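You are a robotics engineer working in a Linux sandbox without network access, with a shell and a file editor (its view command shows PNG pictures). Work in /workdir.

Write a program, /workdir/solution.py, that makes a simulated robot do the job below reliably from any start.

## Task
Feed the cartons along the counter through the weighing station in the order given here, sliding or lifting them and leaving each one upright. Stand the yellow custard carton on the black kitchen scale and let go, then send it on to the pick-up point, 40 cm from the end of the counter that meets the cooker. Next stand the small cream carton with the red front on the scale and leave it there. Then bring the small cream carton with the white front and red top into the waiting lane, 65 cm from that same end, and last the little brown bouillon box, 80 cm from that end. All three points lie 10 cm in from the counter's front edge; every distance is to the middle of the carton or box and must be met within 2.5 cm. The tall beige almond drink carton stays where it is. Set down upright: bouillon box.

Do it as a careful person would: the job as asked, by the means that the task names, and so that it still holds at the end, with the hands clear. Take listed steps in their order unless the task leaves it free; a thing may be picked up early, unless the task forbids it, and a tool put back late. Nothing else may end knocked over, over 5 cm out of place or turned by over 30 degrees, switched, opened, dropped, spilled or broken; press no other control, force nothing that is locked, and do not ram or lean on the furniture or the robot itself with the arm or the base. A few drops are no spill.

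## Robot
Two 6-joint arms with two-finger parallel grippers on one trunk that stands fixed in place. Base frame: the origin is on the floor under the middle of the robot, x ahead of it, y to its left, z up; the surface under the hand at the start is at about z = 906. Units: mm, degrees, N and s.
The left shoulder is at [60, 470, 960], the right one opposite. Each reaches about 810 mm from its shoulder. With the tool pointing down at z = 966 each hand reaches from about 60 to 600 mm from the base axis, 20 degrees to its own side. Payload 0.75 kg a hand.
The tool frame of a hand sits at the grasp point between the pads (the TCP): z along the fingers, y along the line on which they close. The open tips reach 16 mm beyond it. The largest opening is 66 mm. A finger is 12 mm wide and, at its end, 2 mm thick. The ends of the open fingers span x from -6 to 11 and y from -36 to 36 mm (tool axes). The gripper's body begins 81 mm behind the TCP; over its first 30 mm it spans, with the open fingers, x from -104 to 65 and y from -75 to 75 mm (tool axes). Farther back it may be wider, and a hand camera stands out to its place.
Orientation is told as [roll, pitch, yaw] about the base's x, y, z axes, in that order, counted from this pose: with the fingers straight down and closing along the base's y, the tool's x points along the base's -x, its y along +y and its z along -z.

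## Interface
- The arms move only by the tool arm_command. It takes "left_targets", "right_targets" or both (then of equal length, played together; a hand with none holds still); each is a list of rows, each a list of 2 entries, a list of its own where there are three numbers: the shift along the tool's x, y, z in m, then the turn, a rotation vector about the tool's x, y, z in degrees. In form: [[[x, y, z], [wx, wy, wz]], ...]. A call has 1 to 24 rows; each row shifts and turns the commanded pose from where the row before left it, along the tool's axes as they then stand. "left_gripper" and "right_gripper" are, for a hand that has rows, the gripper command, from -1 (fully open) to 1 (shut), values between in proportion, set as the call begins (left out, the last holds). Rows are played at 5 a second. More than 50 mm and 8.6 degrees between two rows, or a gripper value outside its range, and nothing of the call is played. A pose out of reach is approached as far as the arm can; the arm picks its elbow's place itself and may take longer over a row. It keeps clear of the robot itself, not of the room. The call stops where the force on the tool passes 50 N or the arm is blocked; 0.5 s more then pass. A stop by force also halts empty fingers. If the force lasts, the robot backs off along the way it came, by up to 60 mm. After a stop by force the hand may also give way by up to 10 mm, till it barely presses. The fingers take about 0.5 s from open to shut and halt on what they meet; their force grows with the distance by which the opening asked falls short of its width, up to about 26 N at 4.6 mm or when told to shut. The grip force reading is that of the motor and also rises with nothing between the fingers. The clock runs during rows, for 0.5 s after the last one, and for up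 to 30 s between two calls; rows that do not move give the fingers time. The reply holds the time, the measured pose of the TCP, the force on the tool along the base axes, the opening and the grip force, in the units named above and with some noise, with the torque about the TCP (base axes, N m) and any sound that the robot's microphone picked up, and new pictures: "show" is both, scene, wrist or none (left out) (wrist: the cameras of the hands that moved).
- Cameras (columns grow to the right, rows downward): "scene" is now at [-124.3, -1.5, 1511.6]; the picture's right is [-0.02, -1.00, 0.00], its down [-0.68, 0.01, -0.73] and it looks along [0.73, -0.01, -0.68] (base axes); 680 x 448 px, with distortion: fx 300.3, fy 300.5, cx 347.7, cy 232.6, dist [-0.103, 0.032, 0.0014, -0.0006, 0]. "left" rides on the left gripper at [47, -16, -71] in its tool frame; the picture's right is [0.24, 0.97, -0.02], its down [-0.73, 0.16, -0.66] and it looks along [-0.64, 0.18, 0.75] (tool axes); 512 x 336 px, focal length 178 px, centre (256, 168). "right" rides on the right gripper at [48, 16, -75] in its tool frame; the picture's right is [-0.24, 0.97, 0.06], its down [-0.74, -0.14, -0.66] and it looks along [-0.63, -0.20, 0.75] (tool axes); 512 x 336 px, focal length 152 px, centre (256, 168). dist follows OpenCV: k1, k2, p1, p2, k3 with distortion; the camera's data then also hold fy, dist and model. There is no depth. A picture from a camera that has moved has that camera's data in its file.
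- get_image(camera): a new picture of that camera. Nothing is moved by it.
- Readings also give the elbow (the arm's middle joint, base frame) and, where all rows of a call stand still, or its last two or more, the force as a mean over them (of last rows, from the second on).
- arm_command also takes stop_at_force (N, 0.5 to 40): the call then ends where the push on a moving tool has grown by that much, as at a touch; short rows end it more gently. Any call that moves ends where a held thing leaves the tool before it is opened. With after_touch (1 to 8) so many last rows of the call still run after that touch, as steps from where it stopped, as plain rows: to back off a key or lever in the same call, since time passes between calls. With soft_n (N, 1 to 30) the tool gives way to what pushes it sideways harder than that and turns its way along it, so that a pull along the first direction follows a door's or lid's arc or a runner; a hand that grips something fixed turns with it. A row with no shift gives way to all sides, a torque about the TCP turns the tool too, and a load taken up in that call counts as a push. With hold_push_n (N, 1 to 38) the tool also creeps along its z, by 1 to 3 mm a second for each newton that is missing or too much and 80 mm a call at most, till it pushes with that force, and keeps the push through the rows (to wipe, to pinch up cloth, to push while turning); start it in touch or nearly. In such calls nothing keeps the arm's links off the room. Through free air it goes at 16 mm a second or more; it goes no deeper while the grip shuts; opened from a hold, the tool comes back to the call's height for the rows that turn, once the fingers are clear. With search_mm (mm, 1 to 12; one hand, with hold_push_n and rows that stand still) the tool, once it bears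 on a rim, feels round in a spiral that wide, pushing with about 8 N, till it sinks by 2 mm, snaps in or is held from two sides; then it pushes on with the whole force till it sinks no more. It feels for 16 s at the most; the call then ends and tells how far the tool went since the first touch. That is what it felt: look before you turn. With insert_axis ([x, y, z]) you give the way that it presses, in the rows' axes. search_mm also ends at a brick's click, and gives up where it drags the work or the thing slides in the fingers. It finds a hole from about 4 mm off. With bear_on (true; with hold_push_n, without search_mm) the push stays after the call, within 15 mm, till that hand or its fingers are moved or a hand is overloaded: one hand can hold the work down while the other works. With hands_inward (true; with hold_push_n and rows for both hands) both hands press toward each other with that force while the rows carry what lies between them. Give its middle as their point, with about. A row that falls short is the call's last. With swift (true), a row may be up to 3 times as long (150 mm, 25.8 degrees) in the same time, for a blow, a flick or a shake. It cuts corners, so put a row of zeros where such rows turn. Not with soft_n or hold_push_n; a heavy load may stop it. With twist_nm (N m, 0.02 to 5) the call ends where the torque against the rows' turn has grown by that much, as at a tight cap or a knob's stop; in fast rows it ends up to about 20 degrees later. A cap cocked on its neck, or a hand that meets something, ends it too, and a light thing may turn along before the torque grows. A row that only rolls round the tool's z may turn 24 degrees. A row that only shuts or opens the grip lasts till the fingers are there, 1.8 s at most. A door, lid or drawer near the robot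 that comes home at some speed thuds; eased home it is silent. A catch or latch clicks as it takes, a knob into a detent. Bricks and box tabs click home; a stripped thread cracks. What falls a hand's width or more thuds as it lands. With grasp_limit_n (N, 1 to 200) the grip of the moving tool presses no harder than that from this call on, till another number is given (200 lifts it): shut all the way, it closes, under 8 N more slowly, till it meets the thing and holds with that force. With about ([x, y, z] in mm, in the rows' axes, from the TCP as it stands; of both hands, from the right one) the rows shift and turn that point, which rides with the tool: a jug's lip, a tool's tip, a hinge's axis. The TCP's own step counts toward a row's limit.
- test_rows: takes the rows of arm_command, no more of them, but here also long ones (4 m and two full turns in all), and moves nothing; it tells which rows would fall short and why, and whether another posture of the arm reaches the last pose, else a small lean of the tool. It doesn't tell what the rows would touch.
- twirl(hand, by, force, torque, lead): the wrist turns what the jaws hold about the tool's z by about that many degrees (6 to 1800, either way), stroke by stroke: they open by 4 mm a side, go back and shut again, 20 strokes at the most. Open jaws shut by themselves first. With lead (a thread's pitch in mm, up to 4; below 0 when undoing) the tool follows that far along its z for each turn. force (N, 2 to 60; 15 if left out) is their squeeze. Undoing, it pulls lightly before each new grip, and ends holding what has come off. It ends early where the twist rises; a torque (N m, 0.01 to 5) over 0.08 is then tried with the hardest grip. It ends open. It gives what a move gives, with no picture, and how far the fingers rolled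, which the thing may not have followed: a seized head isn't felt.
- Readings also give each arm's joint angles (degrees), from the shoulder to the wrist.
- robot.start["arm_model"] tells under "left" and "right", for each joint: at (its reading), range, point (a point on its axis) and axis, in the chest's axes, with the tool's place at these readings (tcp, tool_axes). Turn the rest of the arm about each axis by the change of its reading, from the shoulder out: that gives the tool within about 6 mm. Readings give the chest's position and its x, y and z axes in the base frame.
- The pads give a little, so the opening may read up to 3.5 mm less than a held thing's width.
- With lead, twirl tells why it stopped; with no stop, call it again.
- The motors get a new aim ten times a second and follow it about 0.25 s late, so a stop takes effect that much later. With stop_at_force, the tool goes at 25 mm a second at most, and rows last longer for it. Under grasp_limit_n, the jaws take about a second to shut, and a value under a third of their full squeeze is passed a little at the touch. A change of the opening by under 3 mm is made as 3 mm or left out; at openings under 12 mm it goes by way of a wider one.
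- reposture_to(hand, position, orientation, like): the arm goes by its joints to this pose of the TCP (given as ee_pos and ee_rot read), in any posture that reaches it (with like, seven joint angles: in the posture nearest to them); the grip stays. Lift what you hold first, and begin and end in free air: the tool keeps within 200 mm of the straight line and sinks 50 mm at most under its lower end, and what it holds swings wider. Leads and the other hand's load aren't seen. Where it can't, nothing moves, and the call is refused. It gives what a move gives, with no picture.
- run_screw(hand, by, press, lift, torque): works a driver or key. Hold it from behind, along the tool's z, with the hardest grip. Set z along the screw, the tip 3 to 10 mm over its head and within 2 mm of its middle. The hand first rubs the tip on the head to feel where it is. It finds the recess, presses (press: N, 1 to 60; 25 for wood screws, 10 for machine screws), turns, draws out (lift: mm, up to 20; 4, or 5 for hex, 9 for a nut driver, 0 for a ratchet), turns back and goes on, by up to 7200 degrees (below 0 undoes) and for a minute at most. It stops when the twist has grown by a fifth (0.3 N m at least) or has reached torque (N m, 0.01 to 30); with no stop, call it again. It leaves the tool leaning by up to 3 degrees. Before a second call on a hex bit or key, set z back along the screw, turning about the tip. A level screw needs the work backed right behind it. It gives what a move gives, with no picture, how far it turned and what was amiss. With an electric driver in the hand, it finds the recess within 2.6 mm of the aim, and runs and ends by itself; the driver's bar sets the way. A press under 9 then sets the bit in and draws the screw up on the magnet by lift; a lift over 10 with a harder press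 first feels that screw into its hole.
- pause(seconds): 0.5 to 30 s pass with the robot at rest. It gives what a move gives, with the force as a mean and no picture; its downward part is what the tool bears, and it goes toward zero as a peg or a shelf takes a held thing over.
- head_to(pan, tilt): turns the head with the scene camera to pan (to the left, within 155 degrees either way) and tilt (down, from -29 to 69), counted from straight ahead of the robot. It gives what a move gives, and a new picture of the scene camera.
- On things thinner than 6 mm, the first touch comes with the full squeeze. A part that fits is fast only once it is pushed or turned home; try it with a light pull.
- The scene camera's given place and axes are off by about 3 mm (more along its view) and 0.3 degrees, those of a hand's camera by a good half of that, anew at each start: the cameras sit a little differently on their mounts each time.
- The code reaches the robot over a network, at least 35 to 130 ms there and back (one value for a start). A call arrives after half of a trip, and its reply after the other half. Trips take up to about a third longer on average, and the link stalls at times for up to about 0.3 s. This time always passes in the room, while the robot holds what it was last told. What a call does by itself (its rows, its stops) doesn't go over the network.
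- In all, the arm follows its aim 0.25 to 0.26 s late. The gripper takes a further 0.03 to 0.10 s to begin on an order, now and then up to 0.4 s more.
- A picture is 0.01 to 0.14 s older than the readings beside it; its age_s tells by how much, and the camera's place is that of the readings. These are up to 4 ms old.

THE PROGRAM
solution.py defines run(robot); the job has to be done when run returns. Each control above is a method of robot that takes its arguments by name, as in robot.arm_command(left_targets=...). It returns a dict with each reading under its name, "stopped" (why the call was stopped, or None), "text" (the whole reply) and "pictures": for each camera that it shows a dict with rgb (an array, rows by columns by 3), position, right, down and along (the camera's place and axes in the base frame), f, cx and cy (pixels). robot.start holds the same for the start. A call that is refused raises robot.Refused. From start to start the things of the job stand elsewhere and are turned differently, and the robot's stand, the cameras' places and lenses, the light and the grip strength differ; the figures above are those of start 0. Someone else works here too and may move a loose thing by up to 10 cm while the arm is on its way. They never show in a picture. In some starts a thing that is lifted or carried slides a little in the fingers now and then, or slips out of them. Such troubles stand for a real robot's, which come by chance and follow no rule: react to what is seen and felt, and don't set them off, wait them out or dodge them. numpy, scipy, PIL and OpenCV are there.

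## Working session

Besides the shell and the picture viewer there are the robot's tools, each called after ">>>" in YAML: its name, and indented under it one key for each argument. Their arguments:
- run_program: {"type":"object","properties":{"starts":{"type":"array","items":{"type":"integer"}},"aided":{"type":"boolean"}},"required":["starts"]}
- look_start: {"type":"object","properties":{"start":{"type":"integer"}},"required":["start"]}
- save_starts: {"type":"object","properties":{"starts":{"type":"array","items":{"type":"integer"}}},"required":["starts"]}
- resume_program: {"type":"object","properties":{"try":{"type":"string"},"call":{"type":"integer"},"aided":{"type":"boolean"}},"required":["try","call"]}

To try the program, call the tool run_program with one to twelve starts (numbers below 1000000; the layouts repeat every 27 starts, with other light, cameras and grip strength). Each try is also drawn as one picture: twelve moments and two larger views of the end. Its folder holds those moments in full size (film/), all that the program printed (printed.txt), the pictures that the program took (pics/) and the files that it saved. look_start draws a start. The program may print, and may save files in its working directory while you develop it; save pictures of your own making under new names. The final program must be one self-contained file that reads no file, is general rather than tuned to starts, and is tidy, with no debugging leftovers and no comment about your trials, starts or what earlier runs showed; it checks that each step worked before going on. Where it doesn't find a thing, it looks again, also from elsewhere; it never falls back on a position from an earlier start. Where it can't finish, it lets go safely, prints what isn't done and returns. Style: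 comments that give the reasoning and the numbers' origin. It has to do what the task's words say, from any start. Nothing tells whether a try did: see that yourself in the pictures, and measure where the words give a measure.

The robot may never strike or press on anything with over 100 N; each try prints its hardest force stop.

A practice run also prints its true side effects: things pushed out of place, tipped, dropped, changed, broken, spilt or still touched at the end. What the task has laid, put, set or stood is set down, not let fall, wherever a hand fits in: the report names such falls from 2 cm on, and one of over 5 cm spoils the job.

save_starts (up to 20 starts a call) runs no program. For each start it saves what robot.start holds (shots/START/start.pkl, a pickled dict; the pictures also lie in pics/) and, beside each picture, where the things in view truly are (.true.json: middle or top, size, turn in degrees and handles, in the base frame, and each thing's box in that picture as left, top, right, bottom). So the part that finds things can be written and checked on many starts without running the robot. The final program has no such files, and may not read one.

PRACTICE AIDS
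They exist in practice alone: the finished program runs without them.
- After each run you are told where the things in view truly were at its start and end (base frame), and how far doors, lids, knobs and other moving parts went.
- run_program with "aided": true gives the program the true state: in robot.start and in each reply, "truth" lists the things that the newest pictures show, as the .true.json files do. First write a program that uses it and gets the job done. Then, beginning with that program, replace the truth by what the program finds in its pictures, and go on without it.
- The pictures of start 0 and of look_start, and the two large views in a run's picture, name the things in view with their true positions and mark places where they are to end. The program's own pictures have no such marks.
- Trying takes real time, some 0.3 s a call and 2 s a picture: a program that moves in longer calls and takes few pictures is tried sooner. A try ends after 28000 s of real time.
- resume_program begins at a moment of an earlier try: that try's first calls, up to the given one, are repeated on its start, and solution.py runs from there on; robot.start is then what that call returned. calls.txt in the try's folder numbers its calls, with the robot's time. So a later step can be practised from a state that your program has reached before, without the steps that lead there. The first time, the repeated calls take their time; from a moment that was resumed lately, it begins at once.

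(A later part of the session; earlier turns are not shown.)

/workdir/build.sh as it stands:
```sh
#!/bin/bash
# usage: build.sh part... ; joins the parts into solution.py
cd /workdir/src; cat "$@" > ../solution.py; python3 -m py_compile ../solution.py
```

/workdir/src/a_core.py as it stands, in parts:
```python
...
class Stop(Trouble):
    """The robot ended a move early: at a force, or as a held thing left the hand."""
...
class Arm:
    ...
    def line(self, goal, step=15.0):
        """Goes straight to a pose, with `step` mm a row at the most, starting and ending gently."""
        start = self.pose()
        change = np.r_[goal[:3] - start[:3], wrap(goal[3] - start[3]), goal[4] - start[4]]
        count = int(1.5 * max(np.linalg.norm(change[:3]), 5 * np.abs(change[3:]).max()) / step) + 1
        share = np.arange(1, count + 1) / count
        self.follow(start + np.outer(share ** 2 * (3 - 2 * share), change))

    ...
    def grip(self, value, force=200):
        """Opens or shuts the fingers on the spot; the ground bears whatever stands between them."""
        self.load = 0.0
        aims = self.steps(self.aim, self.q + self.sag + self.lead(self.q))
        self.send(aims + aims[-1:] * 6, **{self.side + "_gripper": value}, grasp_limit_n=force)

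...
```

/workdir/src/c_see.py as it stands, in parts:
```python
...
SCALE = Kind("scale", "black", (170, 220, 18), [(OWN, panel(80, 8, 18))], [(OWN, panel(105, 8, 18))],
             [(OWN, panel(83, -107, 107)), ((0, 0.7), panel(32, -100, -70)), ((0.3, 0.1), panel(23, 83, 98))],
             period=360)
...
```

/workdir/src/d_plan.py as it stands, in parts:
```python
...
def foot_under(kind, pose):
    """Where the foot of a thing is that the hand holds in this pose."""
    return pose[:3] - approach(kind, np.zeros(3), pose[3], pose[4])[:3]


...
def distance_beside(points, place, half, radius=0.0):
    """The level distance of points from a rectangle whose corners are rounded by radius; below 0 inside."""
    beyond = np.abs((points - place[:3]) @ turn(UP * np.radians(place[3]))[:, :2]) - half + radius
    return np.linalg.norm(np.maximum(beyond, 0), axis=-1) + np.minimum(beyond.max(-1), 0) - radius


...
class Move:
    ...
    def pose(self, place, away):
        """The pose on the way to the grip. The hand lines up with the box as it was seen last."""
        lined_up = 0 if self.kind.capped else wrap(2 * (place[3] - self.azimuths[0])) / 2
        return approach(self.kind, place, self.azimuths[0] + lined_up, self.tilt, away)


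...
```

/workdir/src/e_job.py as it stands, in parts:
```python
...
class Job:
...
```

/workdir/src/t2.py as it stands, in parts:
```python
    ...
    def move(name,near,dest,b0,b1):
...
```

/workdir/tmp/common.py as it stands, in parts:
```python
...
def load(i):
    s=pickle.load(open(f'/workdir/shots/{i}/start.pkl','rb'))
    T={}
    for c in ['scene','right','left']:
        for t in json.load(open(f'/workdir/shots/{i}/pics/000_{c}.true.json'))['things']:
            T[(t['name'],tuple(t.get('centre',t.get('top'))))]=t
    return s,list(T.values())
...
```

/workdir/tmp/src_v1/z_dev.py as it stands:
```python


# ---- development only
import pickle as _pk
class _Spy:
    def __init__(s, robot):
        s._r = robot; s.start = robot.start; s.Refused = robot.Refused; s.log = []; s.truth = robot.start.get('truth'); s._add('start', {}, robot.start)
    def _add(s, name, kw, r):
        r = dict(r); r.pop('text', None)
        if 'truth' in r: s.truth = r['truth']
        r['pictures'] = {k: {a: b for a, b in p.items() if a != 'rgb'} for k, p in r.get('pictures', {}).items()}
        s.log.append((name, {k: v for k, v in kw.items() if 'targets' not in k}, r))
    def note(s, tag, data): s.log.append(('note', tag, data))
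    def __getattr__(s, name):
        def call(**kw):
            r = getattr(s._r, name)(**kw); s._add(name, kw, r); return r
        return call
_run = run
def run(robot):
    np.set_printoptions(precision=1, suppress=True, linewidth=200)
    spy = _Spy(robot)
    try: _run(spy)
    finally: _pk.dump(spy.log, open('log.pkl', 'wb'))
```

```bash
cd /workdir && cat src/d_plan.py
```

```text
# ---------------------------------------------------------------- planning

FAR, NEAR = 1.0, 0.36   # the two stops on the way in from which the hand looks; 0 is the grip itself


def approach(kind, foot, azimuth, tilt, away=0.0):
    """The hand's pose for gripping a thing that stands at foot, or on the way there. Cartons are taken by the
    cap, which is round and narrow whichever way they are turned, and hang upright from it. The finger's lowest
    corner (16 mm beyond the TCP, 8 mm off its axis) goes to the cap's foot, or half way down the box."""
    sin, cos = np.sin(np.radians(tilt)), np.cos(np.radians(tilt))
    depth, back, up, lean = (CAP_FOOT - 1.5, 100, 60, 12) if kind.capped else (kind.height / 2, 30, 115, 0)
    tcp = foot[:3] - (4 * sin + back * away) * heading(azimuth) + (depth + 16 * cos + 8 * sin + up * away) * UP
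    return np.r_[tcp, azimuth, tilt - lean * away]


def foot_under(kind, pose):
    """Where the foot of a thing is that the hand holds in this pose."""
    return pose[:3] - approach(kind, np.zeros(3), pose[3], pose[4])[:3]


def hand_points(arm, gap):
    """Points on the hand's outside, in the tool's frame, from the robot's description."""
    fingers = [block(xs, (-gap / 2 - thick, gap / 2 + thick), (z,))
               for xs, thick, z in (((-3, 8), 2, 16), ((-15, 19), 12, -13), ((-27, 30), 26, -42))]
    return np.vstack(fingers + [block((-32, 32), np.linspace(-78, 78, 7), (-75, -112)),
                                block((-106, -70, 65), (-30, 0, 30), (-81, -112)),
                                block((-45, 45), (-40, 40), (-150, -200)), arm.mount[0] + block(*[(-13, 13)] * 3)])


def distance_beside(points, place, half, radius=0.0):
    """The level distance of points from a rectangle whose corners are rounded by radius; below 0 inside."""
    beyond = np.abs((points - place[:3]) @ turn(UP * np.radians(place[3]))[:, :2]) - half + radius
    return np.linalg.norm(np.maximum(beyond, 0), axis=-1) + np.minimum(beyond.max(-1), 0) - radius


def on_scale(scale, right, back):
    """A point on the top of the scale that has this place, counted from its middle."""
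    return scale[:3] + right * heading(scale[3]) + back * heading(scale[3] + 90) + SCALE.height * UP


class Move:
    """One grip, carry and release; the carry goes by way of `via`, with the thing's foot `lift` over the ground."""

    def __init__(self, arm, kind, goal, tilt, azimuths, via, lift):
        self.arm, self.kind, self.goal, self.tilt = arm, kind, goal, tilt
        self.azimuths, self.via, self.lift = azimuths, via, lift

    def pose(self, place, away):
        """The pose on the way to the grip. The hand lines up with the box as it was seen last."""
        lined_up = 0 if self.kind.capped else wrap(2 * (place[3] - self.azimuths[0])) / 2
        return approach(self.kind, place, self.azimuths[0] + lined_up, self.tilt, away)


class Planner:
    """Chooses moves that are easy for the arm and keep the hand and its load off the other things."""

    LOW, HIGH = 14.0, 160.0   # a carry just clears the ground, so that a slip does no harm; or clears the cartons

    def __init__(self, counter, places):
        self.counter, self.places = counter, places
        self.lifting_reach = 675.0

    def ground(self, points, margin=0.0):
        """The height of what lies under the points: the counter, or within `margin` of it the scale."""
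        beside = distance_beside(points, self.places[SCALE], SCALE.half) if SCALE in self.places else np.inf
        return self.counter.corner[2] + SCALE.height * ramp(beside, 1.5 * margin + 1e-6, margin)

    def crowding(self, points, but=None):
        """A cost that rises as the points (last but one axis) come near any thing; 1 at 12 mm, 9 at a touch."""
        room = np.full(points.shape[:-2], np.inf)
        for kind, place in self.places.items():
            if kind is but or kind is SCALE:
                continue
            if kind is BLENDER:   # round; its dial and, higher up, its handle may stand out to any side
                parts = [(100, 100, 0, 150), (75, 75, 150, 380), (120, 120, 215, 345)]
            elif kind.capped:
                parts = [(kind.half + 2, 0, 0, CAP_FOOT - 2), (14, 14, 0, CAP_TOP)]
            else:
                parts = [(kind.half + 2, 0, 0, kind.height + (15 if kind is ALMOND else 0))]
            for half, radius, low, high in parts:
                above = np.abs(points[..., 2] - place[2] - (low + high) / 2) - (high - low) / 2
                room = np.minimum(room, np.maximum(distance_beside(points, place, half, radius), above).min(-1))
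        return (np.maximum(18 - room, 0) / 6) ** 2

    def cost(self, arm, poses, gap=66, but=None):
        """The cost of the worst of these poses (last but one axis)."""
        points = poses[..., None, :3] + hand_points(arm, gap) @ np.swapaxes(tool_axes(poses), -1, -2)
        return arm.strain(poses).max(-1) + self.crowding(points, but).max(-1)

    def slid(self, arm, start):
        """Where a thing is lifted. Farther than 675 mm out, the shoulder can hold a full carton but may be too weak
        to raise it, so the thing is first slid straight towards the shoulder."""
        return arm.nearer(start, max(arm.reach(start) - self.lifting_reach, 0))

    def route(self, move, start):
        """The carried thing's foot and the hand's azimuth along a carry, every 15 mm or so."""
        corners = np.array([start[:3], move.via, move.goal])
        marks = np.r_[0, np.cumsum(np.linalg.norm(np.diff(corners[:, :2], axis=0), axis=1) + 1e-6)]
        swing = wrap(move.azimuths[1] - move.azimuths[0])
        share = np.linspace(0, 1, int(max(marks[-1] / 15, abs(swing) / 4)) + 3)
        feet = np.stack([np.interp(share * marks[-1], marks, corners[:, k]) for k in range(3)], -1)
        feet[:, 2] = self.ground(feet, np.linalg.norm(move.kind.half) + 15) + move.lift
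        return feet, move.azimuths[0] + swing * share

    def hazard(self, kind, feet):
        """The share of a route on which a slip would tip the thing off the scale's edge or onto its tare button."""
        scale, radius = self.places[SCALE], np.linalg.norm(kind.half)
        beside = distance_beside(feet, scale, SCALE.half)
        from_button = np.linalg.norm((feet - on_scale(scale, 55, -86))[:, :2], axis=1) - 12
        return (ramp(beside, -10, 5) * ramp(beside, radius, radius - 15) + ramp(from_button, radius + 8, radius - 7)).mean()

    def carry_cost(self, move, start):
        slid = self.slid(move.arm, start)
        feet, azimuths = self.route(move, slid)
        feet, azimuths = np.vstack([np.linspace(start[:3], slid[:3], 3), feet]), np.r_[[azimuths[0]] * 3, azimuths]
        grip = approach(move.kind, np.zeros(3), 0, move.tilt)
        poses = np.c_[feet + grip[0] * heading(azimuths) + grip[2] * UP, azimuths, np.full(len(feet), move.tilt)]
        rim = block(*[np.linspace(-half, half, 4) for half in move.kind.half], (2,))
        yaws = start[3] + azimuths - azimuths[0]
        load = feet[:, None] + rim[:, :1] * heading(yaws)[:, None] + rim[:, 1:2] * heading(yaws + 90)[:, None] + 2 * UP
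        crowding = self.crowding(load, move.kind)
        # A neighbour that stands close at the start is no fault of the route, unless the route goes nearer still.
        crowding = np.where(crowding > min(crowding[0] + 0.3, 8), crowding, 0).max()
        length = np.linalg.norm(np.diff(feet[:, :2], axis=0), axis=1).sum() * (1 + 4 * self.hazard(move.kind, feet[3:]))
        return (self.cost(move.arm, poses, 27, move.kind) + crowding + length / 250 + (move.lift - self.LOW) / 25
                + abs(azimuths[-1] - azimuths[0]) / 150)

    def single(self, arm, kind, start, goal, limit):
        """The cheapest move of one arm and its cost, if that is under the limit."""
        best, ends = (limit, None), []
        for tilt in (35, 42, 50, 55, 60, 65, 70, 25) if kind.capped else (10, 0, 20, 35, 50):
            options = []
            for foot in (start, goal):
                azimuths = bearing(foot[:3] - arm.shoulder) + np.arange(-75, 76, 7.5)
                if not kind.capped:   # the box is taken across its thickness, and may be turned a little
                    azimuths = start[3] + np.add.outer([0, 180], [0] if foot is start else [0, -25, 25]).ravel()
                costs = self.cost(arm, np.array([[approach(kind, foot, azimuth, tilt, away)
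                                                  for away in (0, 0.15, NEAR, 0.65, FAR)] for azimuth in azimuths]),
                                  but=kind)
                options.append([(costs[k], azimuths[k]) for k in np.argsort(costs)[:7:2 if kind.capped else 1]])
            awkward = ((tilt - 40) / 30) ** 2 if kind.capped else tilt / 100
            ends += [((a[0] + b[0]) / 2 + awkward, tilt, (a[1], b[1])) for a in options[0] for b in options[1]
                     if abs(wrap(b[1] - a[1])) < 100]
        middle = (start[:3] + goal) / 2
        vias = [middle] + [point + reach * heading(self.counter.yaw + angle) for point, reach in (
            (start[:3], 70), (start[:3], 140), (middle, 90)) for angle in range(0, 360, 45)]
        vias = [via for via in vias if 50 < self.counter.measure(via)[1] < 520]
        for base, tilt, azimuths in sorted(ends)[:25]:
            for via, lift in [(via, self.LOW) for via in vias] + [(middle, self.HIGH)]:
                if base + (np.linalg.norm(via - start[:3]) + np.linalg.norm(goal - via)) / 250 < best[0] - 0.4:
                    move = Move(arm, kind, goal, tilt, azimuths, via, lift)
                    cost = base + self.carry_cost(move, start)
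                    if cost < best[0]:
                        best = cost, move
        return best

    def plan(self, arms, kind, goal_for, relay):
        """The next move towards the goal. Where no arm reaches both ends with ease, the thing is first stood on
        a free spot of the counter, to be gripped anew or taken over by the other arm. `arms` maps each arm to
        the cost of calling on it."""
        start, best = self.places[kind], (30.0, None)
        for arm, fee in arms.items():
            cost, move = self.single(arm, kind, start, goal_for(arm), best[0] - fee)
            if move:
                best = cost + fee, move
        again = 3.5   # what a second grip is worth in the costs above
        spots = self.counter.point(*np.mgrid[485:700:65, 110:260:65]).reshape(-1, 3) if relay else []
        for spot in spots:
            ring = spot + 55 * heading(np.arange(0, 360, 30)) + 2 * UP
            if best[0] < again + 3 or self.crowding(ring, kind) > 0 or self.ground(ring).max() > spot[2] + 1:
                continue
            for second, second_fee in arms.items():
                rest = self.single(second, kind, np.r_[spot, start[3]], goal_for(second), best[0] - again - second_fee)
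                for arm, fee in arms.items() if rest[1] else ():
                    extra = rest[0] + again + max(fee, second_fee)
                    cost, move = self.single(arm, kind, start, spot, best[0] - extra)
                    if move:
                        best = cost + extra, move
        if best[1] is None:
            raise Trouble(f"no clear way was found to move the {kind.name}")
        return best[1]
```

```bash
cd /workdir && cat src/e_job.py
```

```text
# ---------------------------------------------------------------- the job

CREAMS = (RED_CREAM, WHITE_CREAM)
NEEDED = (CUSTARD, *CREAMS, BOUILLON, SCALE)
PAN = "the scale"
# From the task: what goes where, in order; a number is the distance from the cooker's end, 100 mm in from the edge.
STEPS = [(CUSTARD, PAN), (CUSTARD, 400), (RED_CREAM, PAN), (WHITE_CREAM, 650), (BOUILLON, 800)]


class Job:
    PARK = 1180.0   # the TCP's height when it is to be out of the way: over every carton and the pot on the cooker
    GENTLE = 6      # N; enough to hold the 80 g box, and too little to dent card
    FOUND = 0.36    # a thing counts as seen with this share of its contrast; in plain view it has 0.5 to 0.8

    def __init__(self, robot):
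        self.robot = robot
        self.left, self.right = self.arms = Arm(robot, "left"), Arm(robot, "right")
        self.calibration = Calibration()
        self.counter = self.planner = self.backdrop = self.move = None
        self.granite = {}   # the counter's mean colour in each camera
        self.places = {}    # where each kind of thing was last seen

    # ------------------------------------------------------------ pictures

    def scene_shot(self, picture=None):
        """The scene camera with a new picture, and what the arms hide of it."""
        picture = picture or self.robot.get_image(camera="scene")["pictures"]["scene"]
        camera = self.calibration.scene_camera(picture)
        return camera, outline(camera, self.left.solids() + self.right.solids())

    def hand_shot(self, arm):
        camera = arm.camera(self.robot.get_image(camera=arm.side)["pictures"][arm.side], arm.q)
        return camera, outline(camera, arm.solids()[-5:-1])

    def scene_look(self):
        return Look(*self.scene_shot(), self.granite["scene"])

    def hand_look(self, arm):
        return Look(*self.hand_shot(arm), self.granite[arm.side])

    def granite_colour(self, shots):
        spots = self.counter.point(*np.mgrid[50:1000:5, 20:250:5])
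        return np.median(np.vstack([camera.sample(camera.picture["rgb"], spots)[camera.sample(1 - hidden, spots) > 0]
                                    for camera, hidden in shots]), 0)

    # ------------------------------------------------------------ finding things

    def others(self, *but):
        return [kind.solid(place) for kind, place in self.places.items() if kind not in (*but, SCALE, BLENDER)]

    def standing(self, kind, place):
        """The place, with the foot on whatever lies under it."""
        z = self.counter.corner[2] if kind is SCALE else self.planner.ground(place[:3])
        return np.r_[place[:2], z, place[3]]

    def fits(self, looks, kind, guesses):
        """The guesses, refined in all looks: those that are free spots of the counter, the strongest first."""
        good = []
        for guess in guesses:
            place, strength, share = refine(looks, kind, self.standing(kind, guess), self.others(kind))
            u, v = self.counter.measure(place)
            taken = any(np.linalg.norm((place - there)[:2]) < kind.half.min() + other.half.min() - 12
                        for other, there in self.places.items() if SCALE not in (kind, other) and other is not kind)
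            faint = kind is ALMOND and v > 350   # the pale carton hardly stands out from the wall
            seen = share > (0.2 if faint else self.FOUND) and strength > (12 if kind in NEEDED else 8)
            if seen and 30 < u < 1130 and 0 < v < 600 and not taken:
                good.append((strength, self.standing(kind, place)))
        return sorted(good, key=lambda fit: -fit[0])

    def search(self, looks):
        """Seeks every thing whose place isn't known, all over the counter."""
        def guesses(kind):
            found = []
            for look in looks:
                spacing = 120 if look.camera.position[2] > self.PARK + 200 else 55
                seeds = self.counter.point(*np.mgrid[130:1130:spacing, 40:570:spacing]).reshape(-1, 3)
                found += candidates(look, kind, seeds, spacing, 4)
            return found

        for kind in (SCALE, CUSTARD, *CREAMS, BOUILLON, BLENDER, ALMOND):
            if kind in self.places:
                continue
            if kind in CREAMS and not any(cream in self.places for cream in CREAMS):
                # The two look much alike from the side, so each is tried at every spot and the best pair is taken.
                spots = [place + [0, 0, 0, yaw] for cream in CREAMS for place in guesses(cream) for yaw in (0, 90)]
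                reds, whites = (self.fits(looks, cream, spots) for cream in CREAMS)
                pairs = [(red[0] + white[0], red[1], white[1]) for red in reds for white in whites
                         if np.linalg.norm((red[1] - white[1])[:2]) > 45]
                if pairs:
                    self.places.update(zip(CREAMS, max(pairs, key=lambda pair: pair[0])[1:]))
            elif kind is not WHITE_CREAM or RED_CREAM in self.places:
                for _, place in self.fits(looks, kind, guesses(kind))[:1]:
                    self.places[kind] = place

    def recheck(self, looks, kinds=NEEDED):
        """Measures anew the things that the looks show, and forgets those that are no longer where they were."""
        for kind in [kind for kind in kinds if kind in self.places]:
            place = self.places[kind]
            showing = [look for look in looks if in_view(look, kind, place, self.others(kind))]
            if showing:
                fits = self.fits(showing, kind, [place] + candidates(showing[0], kind, [place[:3]], 50, 3))
                if not fits:
                    del self.places[kind]
                elif agreement(windows_on(showing, kind, place, self.others(kind)), place)[0] < 0.8 * fits[0][0]:
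                    self.places[kind] = fits[0][1]   # a lesser gain is noise: 10 mm off, a fit loses a quarter or more

    def missing(self):
        return [kind for kind in NEEDED if kind not in self.places]

    def find_missing(self, looks=()):
        """Seeks lost things in the looks at hand, then with the arms out of the way, then from the right hand."""
        if self.missing() and looks:
            self.search(looks)
        if self.missing():
            for arm in self.arms:
                self.park(arm)
            looks = [self.scene_look()]
            self.recheck(looks)
            self.search(looks)
        for u in (850, 600, 1000, 400):
            pose = np.r_[self.counter.point(u, -60) + 240 * UP, self.counter.yaw + 90, 15]
            if self.missing() and self.right.strain(pose) < 4:
                self.travel(self.right, pose)
                self.search([self.scene_look(), self.hand_look(self.right)])
        if self.missing():
            raise Trouble("not found standing: " + ", ".join(kind.name for kind in self.missing()))

    # ------------------------------------------------------------ getting ready

    def prepare(self):
        """Finds the counter, calibrates the scene camera and the right arm, and finds the things."""
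        for arm in self.arms:
            self.park(arm)
        for pan in (0, -35, 30, -65):
            shot = self.scene_shot(self.robot.head_to(pan=pan, tilt=45)["pictures"]["scene"])
            self.counter = find_counter(*shot, self.calibration.level)
            if self.counter:
                break
        else:
            raise Trouble("the counter's front edge and end were not found")
        # Half way between both ends of the counter, the head has all of it in one picture.
        pan = bearing(self.counter.point(np.array([0.0, 1050.0]), 100) - shot[0].position).mean()
        camera, hidden = self.backdrop = self.scene_shot(self.robot.head_to(pan=pan, tilt=45)["pictures"]["scene"])
        self.counter = find_counter(camera, hidden, self.calibration.level) or self.counter
        self.planner = Planner(self.counter, self.places)
        self.granite["scene"] = self.granite_colour([self.backdrop])
        self.search([Look(camera, hidden, self.granite["scene"])])
        looks = self.calibrate(self.right)
        # With the camera's error known, the counter and the things are measured once more.
        camera = self.calibration.scene_camera(camera.picture)
        self.counter = find_counter(camera, hidden, self.calibration.level) or find_counter(
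            self.calibration.scene_camera(shot[0].picture), shot[1], self.calibration.level)
        if not self.counter:
            raise Trouble("the counter's front edge and end were lost")
        self.planner = Planner(self.counter, self.places)
        obstacles = {kind: place for kind, place in self.places.items() if kind not in NEEDED}
        self.places.clear()
        self.search([Look(camera, hidden, self.granite["scene"])] + looks)
        self.places.update({**obstacles, **self.places})
        self.find_missing([self.scene_look()])

    def calibrate(self, arm):
        """Shows the hand's camera the bare front of the counter from poses that differ in every joint. The first
        five are usually enough. Gives the looks that face the things."""
        ahead = bearing(self.counter.point(515 - 165 * arm.outward, 250) - arm.shoulder)
        inward, shots = -arm.outward, []
        for radius, swing, height, twist, tilt in (
                (395, 0, 240, 0, -5), (455, 20, 200, -40, 5), (465, 25, 200, 0, 50), (400, 15, 200, 55, 10),
                (250, -10, 210, 15, 30), (330, 25, 230, -15, 15), (420, 35, 210, 20, 0), (300, 5, 200, 35, 0)):
            pose = arm.polar(radius, ahead + inward * swing, self.calibration.level + height, inward * twist, tilt)
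            if len(shots) < 5 and self.planner.cost(arm, pose[None]) < 3:
                self.travel(arm, pose)
                camera, hidden = self.hand_shot(arm)
                if self.calibration.add(arm, camera.picture, self.backdrop[0].picture, self.bare_counter()):
                    self.calibration.fit(arm, with_scene=arm is self.right)
                    shots.append((camera.picture, arm.q.copy(), hidden))
        if len(shots) < 3:
            raise Trouble(f"the {arm.side} arm could not be calibrated on the counter")
        shots = [(arm.camera(picture, q), hidden) for picture, q, hidden in shots]
        self.granite[arm.side] = self.granite_colour(shots)
        return [Look(*shot, self.granite[arm.side]) for shot in shots
                if abs(wrap(bearing(shot[0].axes[:, 2]) - self.counter.yaw - 90)) < 45]

    def bare_counter(self):
        return 1 - self.backdrop[1].astype(np.float32)

    # ------------------------------------------------------------ moving the empty hands

    def drawn_in(self, arm, pose):
        """A pose close to the shoulder and high up, on the bearing of the given one."""
        return arm.polar(200, bearing(pose[:3] - arm.hand * tool_axes(pose)[:, 2] - arm.shoulder), self.PARK)

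    def park(self, arm):
        goal = arm.polar(200, 45 if arm is self.left else -90, self.PARK)
        if np.linalg.norm(arm.pose()[:3] - goal[:3]) > 50:
            self.go_through(arm, [self.drawn_in(arm, arm.pose()), goal])

    def go_through(self, arm, stops):
        stops = [arm.pose()] + stops
        arm.follow(np.vstack([arm.arc(a, b) for a, b in zip(stops, stops[1:])]))

    def travel(self, arm, goal):
        """Takes the hand to a pose over the counter: directly if that way is clear, else drawn in."""
        self.park(self.left if arm is self.right else self.right)
        now = arm.pose()
        ways = [[goal], [self.drawn_in(arm, goal), goal], [self.drawn_in(arm, now), self.drawn_in(arm, goal), goal]]

        def cost(way):
            poses = np.vstack([arm.arc(a, b) for a, b in zip([now] + way, way)])
            stray = self.counter.measure(now)[0] > 1050   # beyond lie the microwave and the other counter
            return self.planner.cost(arm, poses) + len(way) + 20 * (stray and len(way) == 1)

        self.go_through(arm, min(ways, key=cost))

    # ------------------------------------------------------------ moving a thing

    def goal(self, where, arm=None):
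        """The goal's point. An arm at a stretch aims up to 14 mm short of the middle of the 140 mm pan."""
        if where is not PAN:
            return self.counter.point(where, 100)
        pan = on_scale(self.places[SCALE], 0, 18)   # the display takes up the front
        if arm is None:
            return pan
        return arm.nearer(pan, np.clip(arm.reach(pan) - 670, 0, 14))

    def miss(self, kind, where):
        return np.linalg.norm((self.places[kind][:3] - self.goal(where))[:2])

    def deliver(self, kind, where):
        """Moves a thing until it is seen standing at its goal, well within the 25 mm that are allowed."""
        carries = 0
        for _ in range(14):
            self.find_missing()
            if self.miss(kind, where) < (22 if where is PAN else 12 if carries < 3 else 20):
                return
            fees = {arm: 0 if arm.side in self.granite else 1.5 for arm in self.arms}
            move = self.move = self.planner.plan(fees, kind, lambda arm: self.goal(where, arm), relay=carries < 4)
            try:
                if move.arm.side not in self.granite:
                    self.calibrate(move.arm)
                planned = dict(self.places)
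                far = self.look_over(move)
                if not self.stand_as(planned):
                    continue
                if self.pick(move, far) and self.still_clear(kind, planned):
                    carries += 1
                    self.carry(move)
            except Stop as stop:
                print(f"The {move.arm.side} arm stopped while moving the {kind.name}: {stop}")
            self.let_go(move)
        raise Trouble(f"the {kind.name} did not get to its place")

    def look_over(self, move):
        """Brings the hand near the thing, sees where everything stands by now, and gives the hand's look."""
        arm, kind = move.arm, move.kind
        self.travel(arm, move.pose(self.places[kind], FAR))
        arm.settle(move.pose(self.places[kind], FAR), 25, 25)
        far, scene = self.hand_look(arm), self.scene_look()
        self.recheck([scene, far], [other for other in NEEDED if other is not kind])
        self.recheck([far], [kind])
        if self.missing():
            self.search([scene, far])
        return far

    def stand_as(self, planned):
        """Whether everything is within the 15 mm of its planned place that a move has to spare."""
        return all(kind in self.places and np.linalg.norm((self.places[kind] - planned[kind])[:2]) < 15
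                   for kind in NEEDED)

    def still_clear(self, held, planned):
        """A last look before the lift, in case someone has moved the scale or a neighbour meanwhile."""
        self.recheck([self.scene_look()], [kind for kind in NEEDED if kind is not held])
        return self.stand_as(planned)

    def pick(self, move, far):
        """Goes in for the grip, with a last look on the way; tells whether the thing is held."""
        arm, kind, place = move.arm, move.kind, self.places[move.kind]
        arm.line(move.pose(place, NEAR), 20)
        near, others = self.hand_look(arm), self.others(kind)
        seen = max((refine([near, far], kind, guess, others, free_height=kind.capped)
                    for guess in [place] + candidates(near, kind, [place[:3]], 30, 2)), key=lambda fit: fit[1])[0]
        if agreement(windows_on([near], kind, seen, others), seen)[1] < 0.3 or np.linalg.norm((seen - place)[:3]) > 12:
            return False
        self.places[kind] = self.standing(kind, seen)
        arm.line(move.pose(seen, 0.05), 12)
        if not arm.settle(move.pose(seen, 0), 2.5, 1.5 if kind.capped else 4, tries=8):   # a cap is 11 mm high
            return False
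        arm.grip(1, self.GENTLE)
        if kind.capped and arm.holds():   # only the hard cap may get the full squeeze
            arm.grip(1)
        return arm.holds()

    def carry(self, move):
        """Lifts the thing just clear, takes it along its route and sets it down."""
        arm, kind, start = move.arm, move.kind, self.places[move.kind]
        grip, slid = arm.pose(), self.planner.slid(arm, start)
        feet, azimuths = self.planner.route(move, slid)
        azimuths += wrap(grip[3] - azimuths[0])

        def holding(foot, azimuth):   # as high over the foot as the hand is now
            return approach(kind, foot + (foot_under(kind, grip) - start[:3]) * UP, azimuth, grip[4])

        poses = np.array([holding(*step) for step in zip(feet, azimuths)])
        down = holding(move.goal - UP, azimuths[-1])
        arm.load = kind.weight
        try:
            if np.linalg.norm(slid - start) > 3:
                arm.line(holding(slid[:3] + 3 * UP, grip[3]), 4)
            self.take_along(arm, poses)
            arm.line(arm.eased(down), 6)
            arm.settle(down, 8, 3.5, tries=3)   # loosely, so as not to drag or press what already stands
        finally:
            now = arm.pose()
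            self.places[kind] = self.standing(kind, np.r_[foot_under(kind, now), start[3] + now[3] - grip[3]])

    def take_along(self, arm, poses):
        """Raises the load to the first pose and follows the rest. Far out, the joints' friction alone can read as
        50 N and stop the arm. It then goes on in half steps, as the thing may hang over the scale's edge."""
        for tries_left in (3, 2, 1, 0):
            try:
                arm.line(arm.eased(poses[0]), 6)
                arm.settle(poses[0], 5, 3.5)
                arm.follow(poses[1:], 8)
                arm.settle(poses[-1], 3.5, 9)
                return
            except Stop:
                if not (arm.holds() and tries_left):
                    raise
            self.planner.lifting_reach = max(self.planner.lifting_reach - 20, 635)
            poses = poses[np.linalg.norm((poses[:-1] - arm.pose())[:, :2], axis=1).argmin():]
            if tries_left == 3:
                poses = np.insert(poses, range(1, len(poses)), (poses[:-1] + poses[1:]) / 2, 0)

    def let_go(self, move):
        """Opens the hand, draws it back, and looks where the thing stands. After a stop on the way, the thing
        is first lowered to the ground right where it is."""
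        arm, kind, now = move.arm, move.kind, move.arm.pose()
        foot = self.standing(kind, np.r_[foot_under(kind, now), 0])
        with suppress(Stop):
            if arm.load and arm.holds() and foot_under(kind, now)[2] > foot[2] + 6:
                arm.line(approach(kind, foot, now[3], now[4]), 6)
            elif arm.gap < 19:   # the thing has slipped out, and opening fingers must not meet its top
                arm.line(now + [0, 0, 20, 0, 0], 10)
        with suppress(Stop):
            arm.grip(-1)
        if np.linalg.norm((foot - self.places[kind])[:2]) < 60:
            with suppress(Stop):
                arm.line(approach(kind, self.places[kind], now[3], now[4], FAR), 20)
        if arm.side in self.granite:
            look = self.hand_look(arm)
            self.recheck([look], [kind])
            self.find_missing([look])

    def review(self):
        """With the hands clear, sees whether every thing is still in its place, and puts back what isn't."""
        for _ in range(3):
            for arm in self.arms:
                self.park(arm)
            look = self.scene_look()
            self.recheck([look])
            self.find_missing([look])
            astray = [(kind, where) for kind, where in STEPS[1:] if self.miss(kind, where) > (28 if where is PAN else 20)]
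            if not astray:
                return
            for step in astray:
                self.deliver(*step)
        raise Trouble("no longer in its place: " + ", ".join(kind.name for kind, _ in astray))

    def give_up(self):
        """Sets down what is still held and takes the hands out of the way."""
        with suppress(Trouble, self.robot.Refused):
            if self.move and self.move.arm.gap < 60:
                self.let_go(self.move)
        for arm in self.arms:
            with suppress(Trouble, self.robot.Refused):
                self.park(arm)


def run(robot):
    job, done = Job(robot), 0
    try:
        job.prepare()
        for step in STEPS:
            job.deliver(*step)
            done += 1
        job.review()
    except (Trouble, robot.Refused) as trouble:
        job.give_up()
        print(f"Stopped: {trouble}.")
        for kind, where in STEPS[done:]:
            print(f"Not done: {kind.name} to {where if where is PAN else f'the point {where} mm from the cooker'}.")
```

```bash
cd /workdir && cat tmp/mkexp.py && cat src/z_dev.py && cat src/y_shift.py && cat tmp/us.py && cat tmp/ed.py && ls runs | tail -30 && cat runs/020_start33/calls.txt | head -60
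```

```text
import sys,pickle,base64,zlib,numpy as np
# usage: mkexp.py run call body.py ; builds an experiment for resume_program
run,call,body=sys.argv[1],int(sys.argv[2]),sys.argv[3]
L=pickle.load(open(f'/workdir/runs/{run}/log.pkl','rb'));n=-1;st={}
for name,kw,r in L:
    if name!='note': n+=1
    elif kw=='send' and n<=call: st[r['side']]=dict(aim=r['aims'][-1].tolist(),off=r['off'].tolist(),sense=r['sense'].tolist())
s={k:v for k,v in L[0][2].items() if k!='truth'}
s['pictures']={c:{k:(np.asarray(v).tolist() if k in('position','right','down','along','dist') else v) for k,v in p.items()} for c,p in s['pictures'].items()}
src=''.join(open('/workdir/src/'+p).read() for p in('a_core.py','b_calib.py','c_see.py','d_plan.py'))
src+=f'\nS0={s!r}\nST={st!r}\n'+'''
def get_arm(robot,side):
    for p in S0['pictures'].values(): p['rgb']=np.zeros((2,2,3))
    class F: start=S0
    a=Arm(F,side);a.robot=robot;a.read(robot.start);a.aim=np.array(ST[side]['aim']);a.offsets=np.array(ST[side]['off']);a.sense=np.array(ST[side]['sense'])
    np.set_printoptions(precision=1,suppress=True,linewidth=200)
    return a
'''+open(body).read()
open('/workdir/solution.py','w').write(src)


# ---- development only
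import pickle as _pk, time as _tm, traceback as _tb
class _Spy:
    def __init__(s, robot):
        s._r = robot; s.start = robot.start; s.Refused = robot.Refused; s.log = []; s.truth = robot.start.get('truth'); s._add('start', {}, robot.start); s.n = 0
    def _add(s, name, kw, r):
        r = dict(r); r.pop('text', None)
        if 'truth' in r: s.truth = r['truth']
        r['pictures'] = {k: {a: b for a, b in p.items() if a != 'rgb'} for k, p in r.get('pictures', {}).items()}
        s.log.append((name, {k: v for k, v in kw.items() if 'targets' not in k}, r))
    def note(s, tag, data): s.log.append(('note', tag, data))
    def __getattr__(s, name):
        def call(**kw):
            r = getattr(s._r, name)(**kw); s.n += 1; s._add(name, kw, r); return r
        return call
_run = run
def run(robot):
    np.set_printoptions(precision=1, suppress=True, linewidth=200)
    spy = _Spy(robot); T = []; J = []
    def say(*a): T.append(f'{spy.n:3d} ' + ' '.join(str(x) for x in a))
    def wrap_(cls, name, after, before=None):
        f = getattr(cls, name)
        def g(s, *a, **k):
            b = before(s, *a, **k) if before else None
            try: r = f(s, *a, **k)
            except Exception as e: say('EXC in', name, repr(e)[:150]); raise
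            after(s, r, b, *a, **k); return r
        setattr(cls, name, g)
    uv = lambda j, p: np.r_[j.counter.measure(p), p[2] - j.counter.corner[2], p[3:]].round().astype(int)
    show = lambda j: ' '.join(f'{k.name[:3]}{uv(j, p)}' for k, p in j.places.items())
    wrap_(Job, '__init__', lambda s, r, b, *a: J.append(s))
    wrap_(Arm, 'send', lambda s, r, b, aims, **o: spy.note('send', dict(side=s.side, aims=np.array(aims), q0=b[0], aim0=b[1], q=s.q.copy(), sense=s.sense.copy(), gap=s.gap, load=s.load, off=s.offsets.copy(), force=r[s.side + '_wrist_force'], o=o)), lambda s, *a, **k: (s.q.copy(), s.aim.copy()))
    wrap_(Arm, 'settle', lambda s, r, b, g, *w, **k: say('   settle', b[0], *(('->', (s.pose() - g)[:3], spy.n - b[1]) if spy.n > b[1] else ())), lambda s, g, *w, **k: ((s.pose() - g)[:3], spy.n))
    wrap_(Arm, 'follow', lambda s, r, b, p, rows=20: spy.note('follow', dict(want=np.array(p[-1]), got=s.pose(), load=s.load, n=spy.n)))
    wrap_(Job, 'search', lambda s, r, b, l: say('search', len(l), show(s), f'{_tm.process_time() - b:.0f}s'), lambda *a: _tm.process_time())
    wrap_(Job, 'recheck', lambda s, r, b, l, *a: say('  recheck', *[f"{k.name[:3]}{(s.places[k] - p)[[0, 1, 3]].round().astype(int) if k in s.places else ' LOST'}" for k, p in b.items() if s.places.get(k) is not p]), lambda s, *a: dict(s.places))
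    wrap_(Job, 'calibrate', lambda s, r, b, a: say('calib', a.side, sum(v[0] is a for v in s.calibration.views), 'level', round(s.calibration.level, 1), a.offsets, a.mount_error, s.calibration.scene_error))
    wrap_(Planner, 'plan', lambda s, m, b, *a, **k: say('PLAN', m.kind.name[:5], m.arm.side, 'tilt', m.tilt, 'az', np.round(m.azimuths), 'via', uv(J[0], m.via)[:2], 'goal', uv(J[0], m.goal), 'lift', m.lift, f'{_tm.process_time() - b:.0f}s'), lambda *a, **k: _tm.process_time())
    wrap_(Job, 'pick', lambda s, r, b, m, f: (say(' pick', r, 'gap', m.arm.gap, *max(near, key=lambda x: x[0], default=())), near.clear()))
    wrap_(Job, 'deliver', lambda s, r, b, k, w: say('DELIVERED', k.name[:5], w, round(s.miss(k, w), 1)))
    wrap_(Job, 'review', lambda s, r, b: say('REVIEW', [round(float(s.miss(*x)), 1) for x in STEPS[1:]], show(s), 'corner', s.counter.corner, round(s.counter.yaw, 2)))
    wrap_(Look, '__init__', lambda s, r, b, c, h, g: spy.note('look', dict(pos=c.position, axes=c.axes, given=c.picture['position'], mask=np.packbits(h), granite=g, n=spy.n, places={k.name: p for k, p in J[0].places.items()}, counter=(J[0].counter.corner, J[0].counter.yaw))))
    _refine = refine; near = []
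    def ref(looks, kind, place, others=(), free_height=False):
        r = _refine(looks, kind, place, others, free_height)
        if free_height: near.append((round(r[1]), round(r[2], 2), r[0] - J[0].places[kind]))
        return r
    globals()['refine'] = ref
    try: _run(spy)
    except Exception: print(_tb.format_exc()[-900:])
    finally:
        _pk.dump(spy.log, open('log.pkl', 'wb')); open('trace.txt', 'w').write('\n'.join(T) + '\n')


# ---- development only: wrong beliefs stand in for things that someone has moved
_done = set()
def _once(key):
    if key in _done: return False
    _done.add(key); print('shift', key); return True
_plan = Planner.plan
def _p(s, arms, kind, *a, **k):
    if kind is CUSTARD and _once('custard before far'): s.places[kind] = s.places[kind] + [-90, 20, 0, 0]
    if kind is BOUILLON and _once('box before far'): s.places[kind] = s.places[kind] + [60, -70, 0, 20]
    return _plan(s, arms, kind, *a, **k)
Planner.plan = _p
_pick = Job.pick
def _k(s, move, far):
    if move.kind is RED_CREAM and _once('red before near'): s.places[move.kind] = s.places[move.kind] + [-50, 60, 0, 0]
    if move.kind is WHITE_CREAM and _once('white after near'):
        f = move.pose; move.pose = lambda p, away: f(p + ([-70, 20, 0, 0] if away < 0.1 else [0] * 4), away)
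        r = _pick(s, move, far); s.places[move.kind] = s.places[move.kind] + [-70, 20, 0, 0]; return r
    return _pick(s, move, far)
Job.pick = _k
_clear = Job.still_clear
def _c(s, held, planned):
    if held is RED_CREAM and _once('scale before lift'): s.places[SCALE] = planned[SCALE] = planned[SCALE] + [20, 90, 0, 0]
    return _clear(s, held, planned)
Job.still_clear = _c
# stdin lines: start  cus(x y) pan(x y) top(x y yaw) red(x y) white(x y) box(x y)
import sys,numpy as np
H=lambda d:np.array([np.cos(np.radians(d)),np.sin(np.radians(d))])
for l in sys.stdin:
    v=np.array(l.split(),float)
    if not len(v): continue
    g=lambda u:v[5:7]+(u-543)*H(v[7])-208*H(v[7]+90)
    uv=lambda p,q:np.round([(p-q)@H(v[7]),(p-q)@H(v[7]+90)]).astype(int).tolist()
    print(int(v[0]),'cus',uv(v[1:3],g(400)),'red',uv(v[8:10],v[3:5]),'whi',uv(v[10:12],g(650)),'bou',uv(v[12:14],g(800)))
def sub(f,a,b):
    f='/workdir/src/'+f;s=open(f).read(); assert s.count(a)==1,(f,a,s.count(a)); open(f,'w').write(s.replace(a,b))
014_start2
015_start2
016_start2
017_start4
018_start4
019_start10
019_start13
019_start17
019_start2
019_start26
019_start4
020_start17
020_start28
020_start30
020_start32
020_start33
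020_start34
020_start36
020_start45
021_start38
021_start39
021_start42
021_start43
021_start46
021_start48
021_start50
021_start51
021_start52
022_start0
022_start34
1 2.6 s arm_command
2 6.8 s arm_command
3 8.0 s head_to
4 9.7 s head_to
5 22.1 s arm_command
6 25.1 s arm_command
7 25.2 s get_image
8 31.4 s arm_command
9 31.5 s get_image
10 35.0 s arm_command
11 35.1 s get_image
12 38.9 s arm_command
13 38.9 s get_image
14 42.7 s arm_command
15 42.8 s get_image
16 72.8 s get_image
17 75.1 s arm_command
18 75.2 s get_image
19 75.3 s get_image
20 78.3 s arm_command
21 78.4 s get_image
22 80.3 s arm_command
23 81.2 s arm_command
24 85.8 s arm_command
25 88.0 s arm_command
26 90.0 s arm_command
27 92.6 s arm_command
28 94.8 s arm_command
29 96.5 s arm_command
30 98.4 s arm_command
31 101.0 s arm_command
32 101.1 s get_image
33 102.5 s arm_command
34 102.5 s get_image
35 102.6 s get_image
36 105.5 s arm_command
37 105.6 s get_image
38 107.7 s arm_command
39 108.7 s arm_command
40 109.6 s arm_command
41 114.2 s arm_command
42 116.2 s arm_command
43 117.8 s arm_command
44 119.7 s arm_command
45 121.7 s arm_command
46 123.7 s arm_command
47 125.5 s arm_command
48 127.5 s arm_command
49 130.1 s arm_command
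50 130.1 s get_image
51 134.9 s arm_command
52 134.9 s get_image
53 135.0 s get_image
54 138.2 s arm_command
55 138.2 s get_image
56 140.3 s arm_command
57 141.3 s arm_command
58 146.1 s arm_command
59 148.0 s arm_command
60 149.6 s arm_command
```

```bash
cd /workdir && cat > src/y_drop.py <<'EOF'


# ---- development only: the hand opens once over the scale's edge, to exercise what follows a lost carton
_state = dict(done=False, n=0)
_take = Job.take_along
def _t(s, arm, poses):
    kind = s.move.kind
    beside = distance_beside(np.array([foot_under(kind, p) for p in poses]), s.places[SCALE], SCALE.half)
    if not _state['done'] and beside.min() < -20 and beside.max() > 20:
        _state['n'] += 1
        if _state['n'] == (1, 3)[int(abs(s.robot.start['right_ee_pos'][0]) * 10) % 2]:
            _state['done'] = True
            k = np.abs(beside - 12).argmin()
            _take(s, arm, poses[:k + 1] if k else poses[[0, 0]])
            print('opening over the edge', kind.name, distance_beside(foot_under(kind, arm.pose()), s.places[SCALE], SCALE.half))
            arm.grip(-1); arm.line(arm.pose() + [0, 0, 15, 0, 0]); arm.grip(1)
            raise Stop('test drop')
    return _take(s, arm, poses)
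Job.take_along = _t
EOF
./build.sh a_core.py b_calib.py c_see.py d_plan.py e_job.py y_drop.py z_dev.py && python3 - <<'EOF'
import pickle
for s in range(0,12):
    d=pickle.load(open(f'/workdir/shots/{s}/start.pkl','rb')); print(s,int(abs(d['right_ee_pos'][0])*10)%2,end=' | ')
EOF
```

```text
0 1 | 1 0 | 2 1 | 3 1 | 4 1 | 5 0 | 6 0 | 7 0 | 8 1 | 9 1 | 10 1 | 11 0 | 
```

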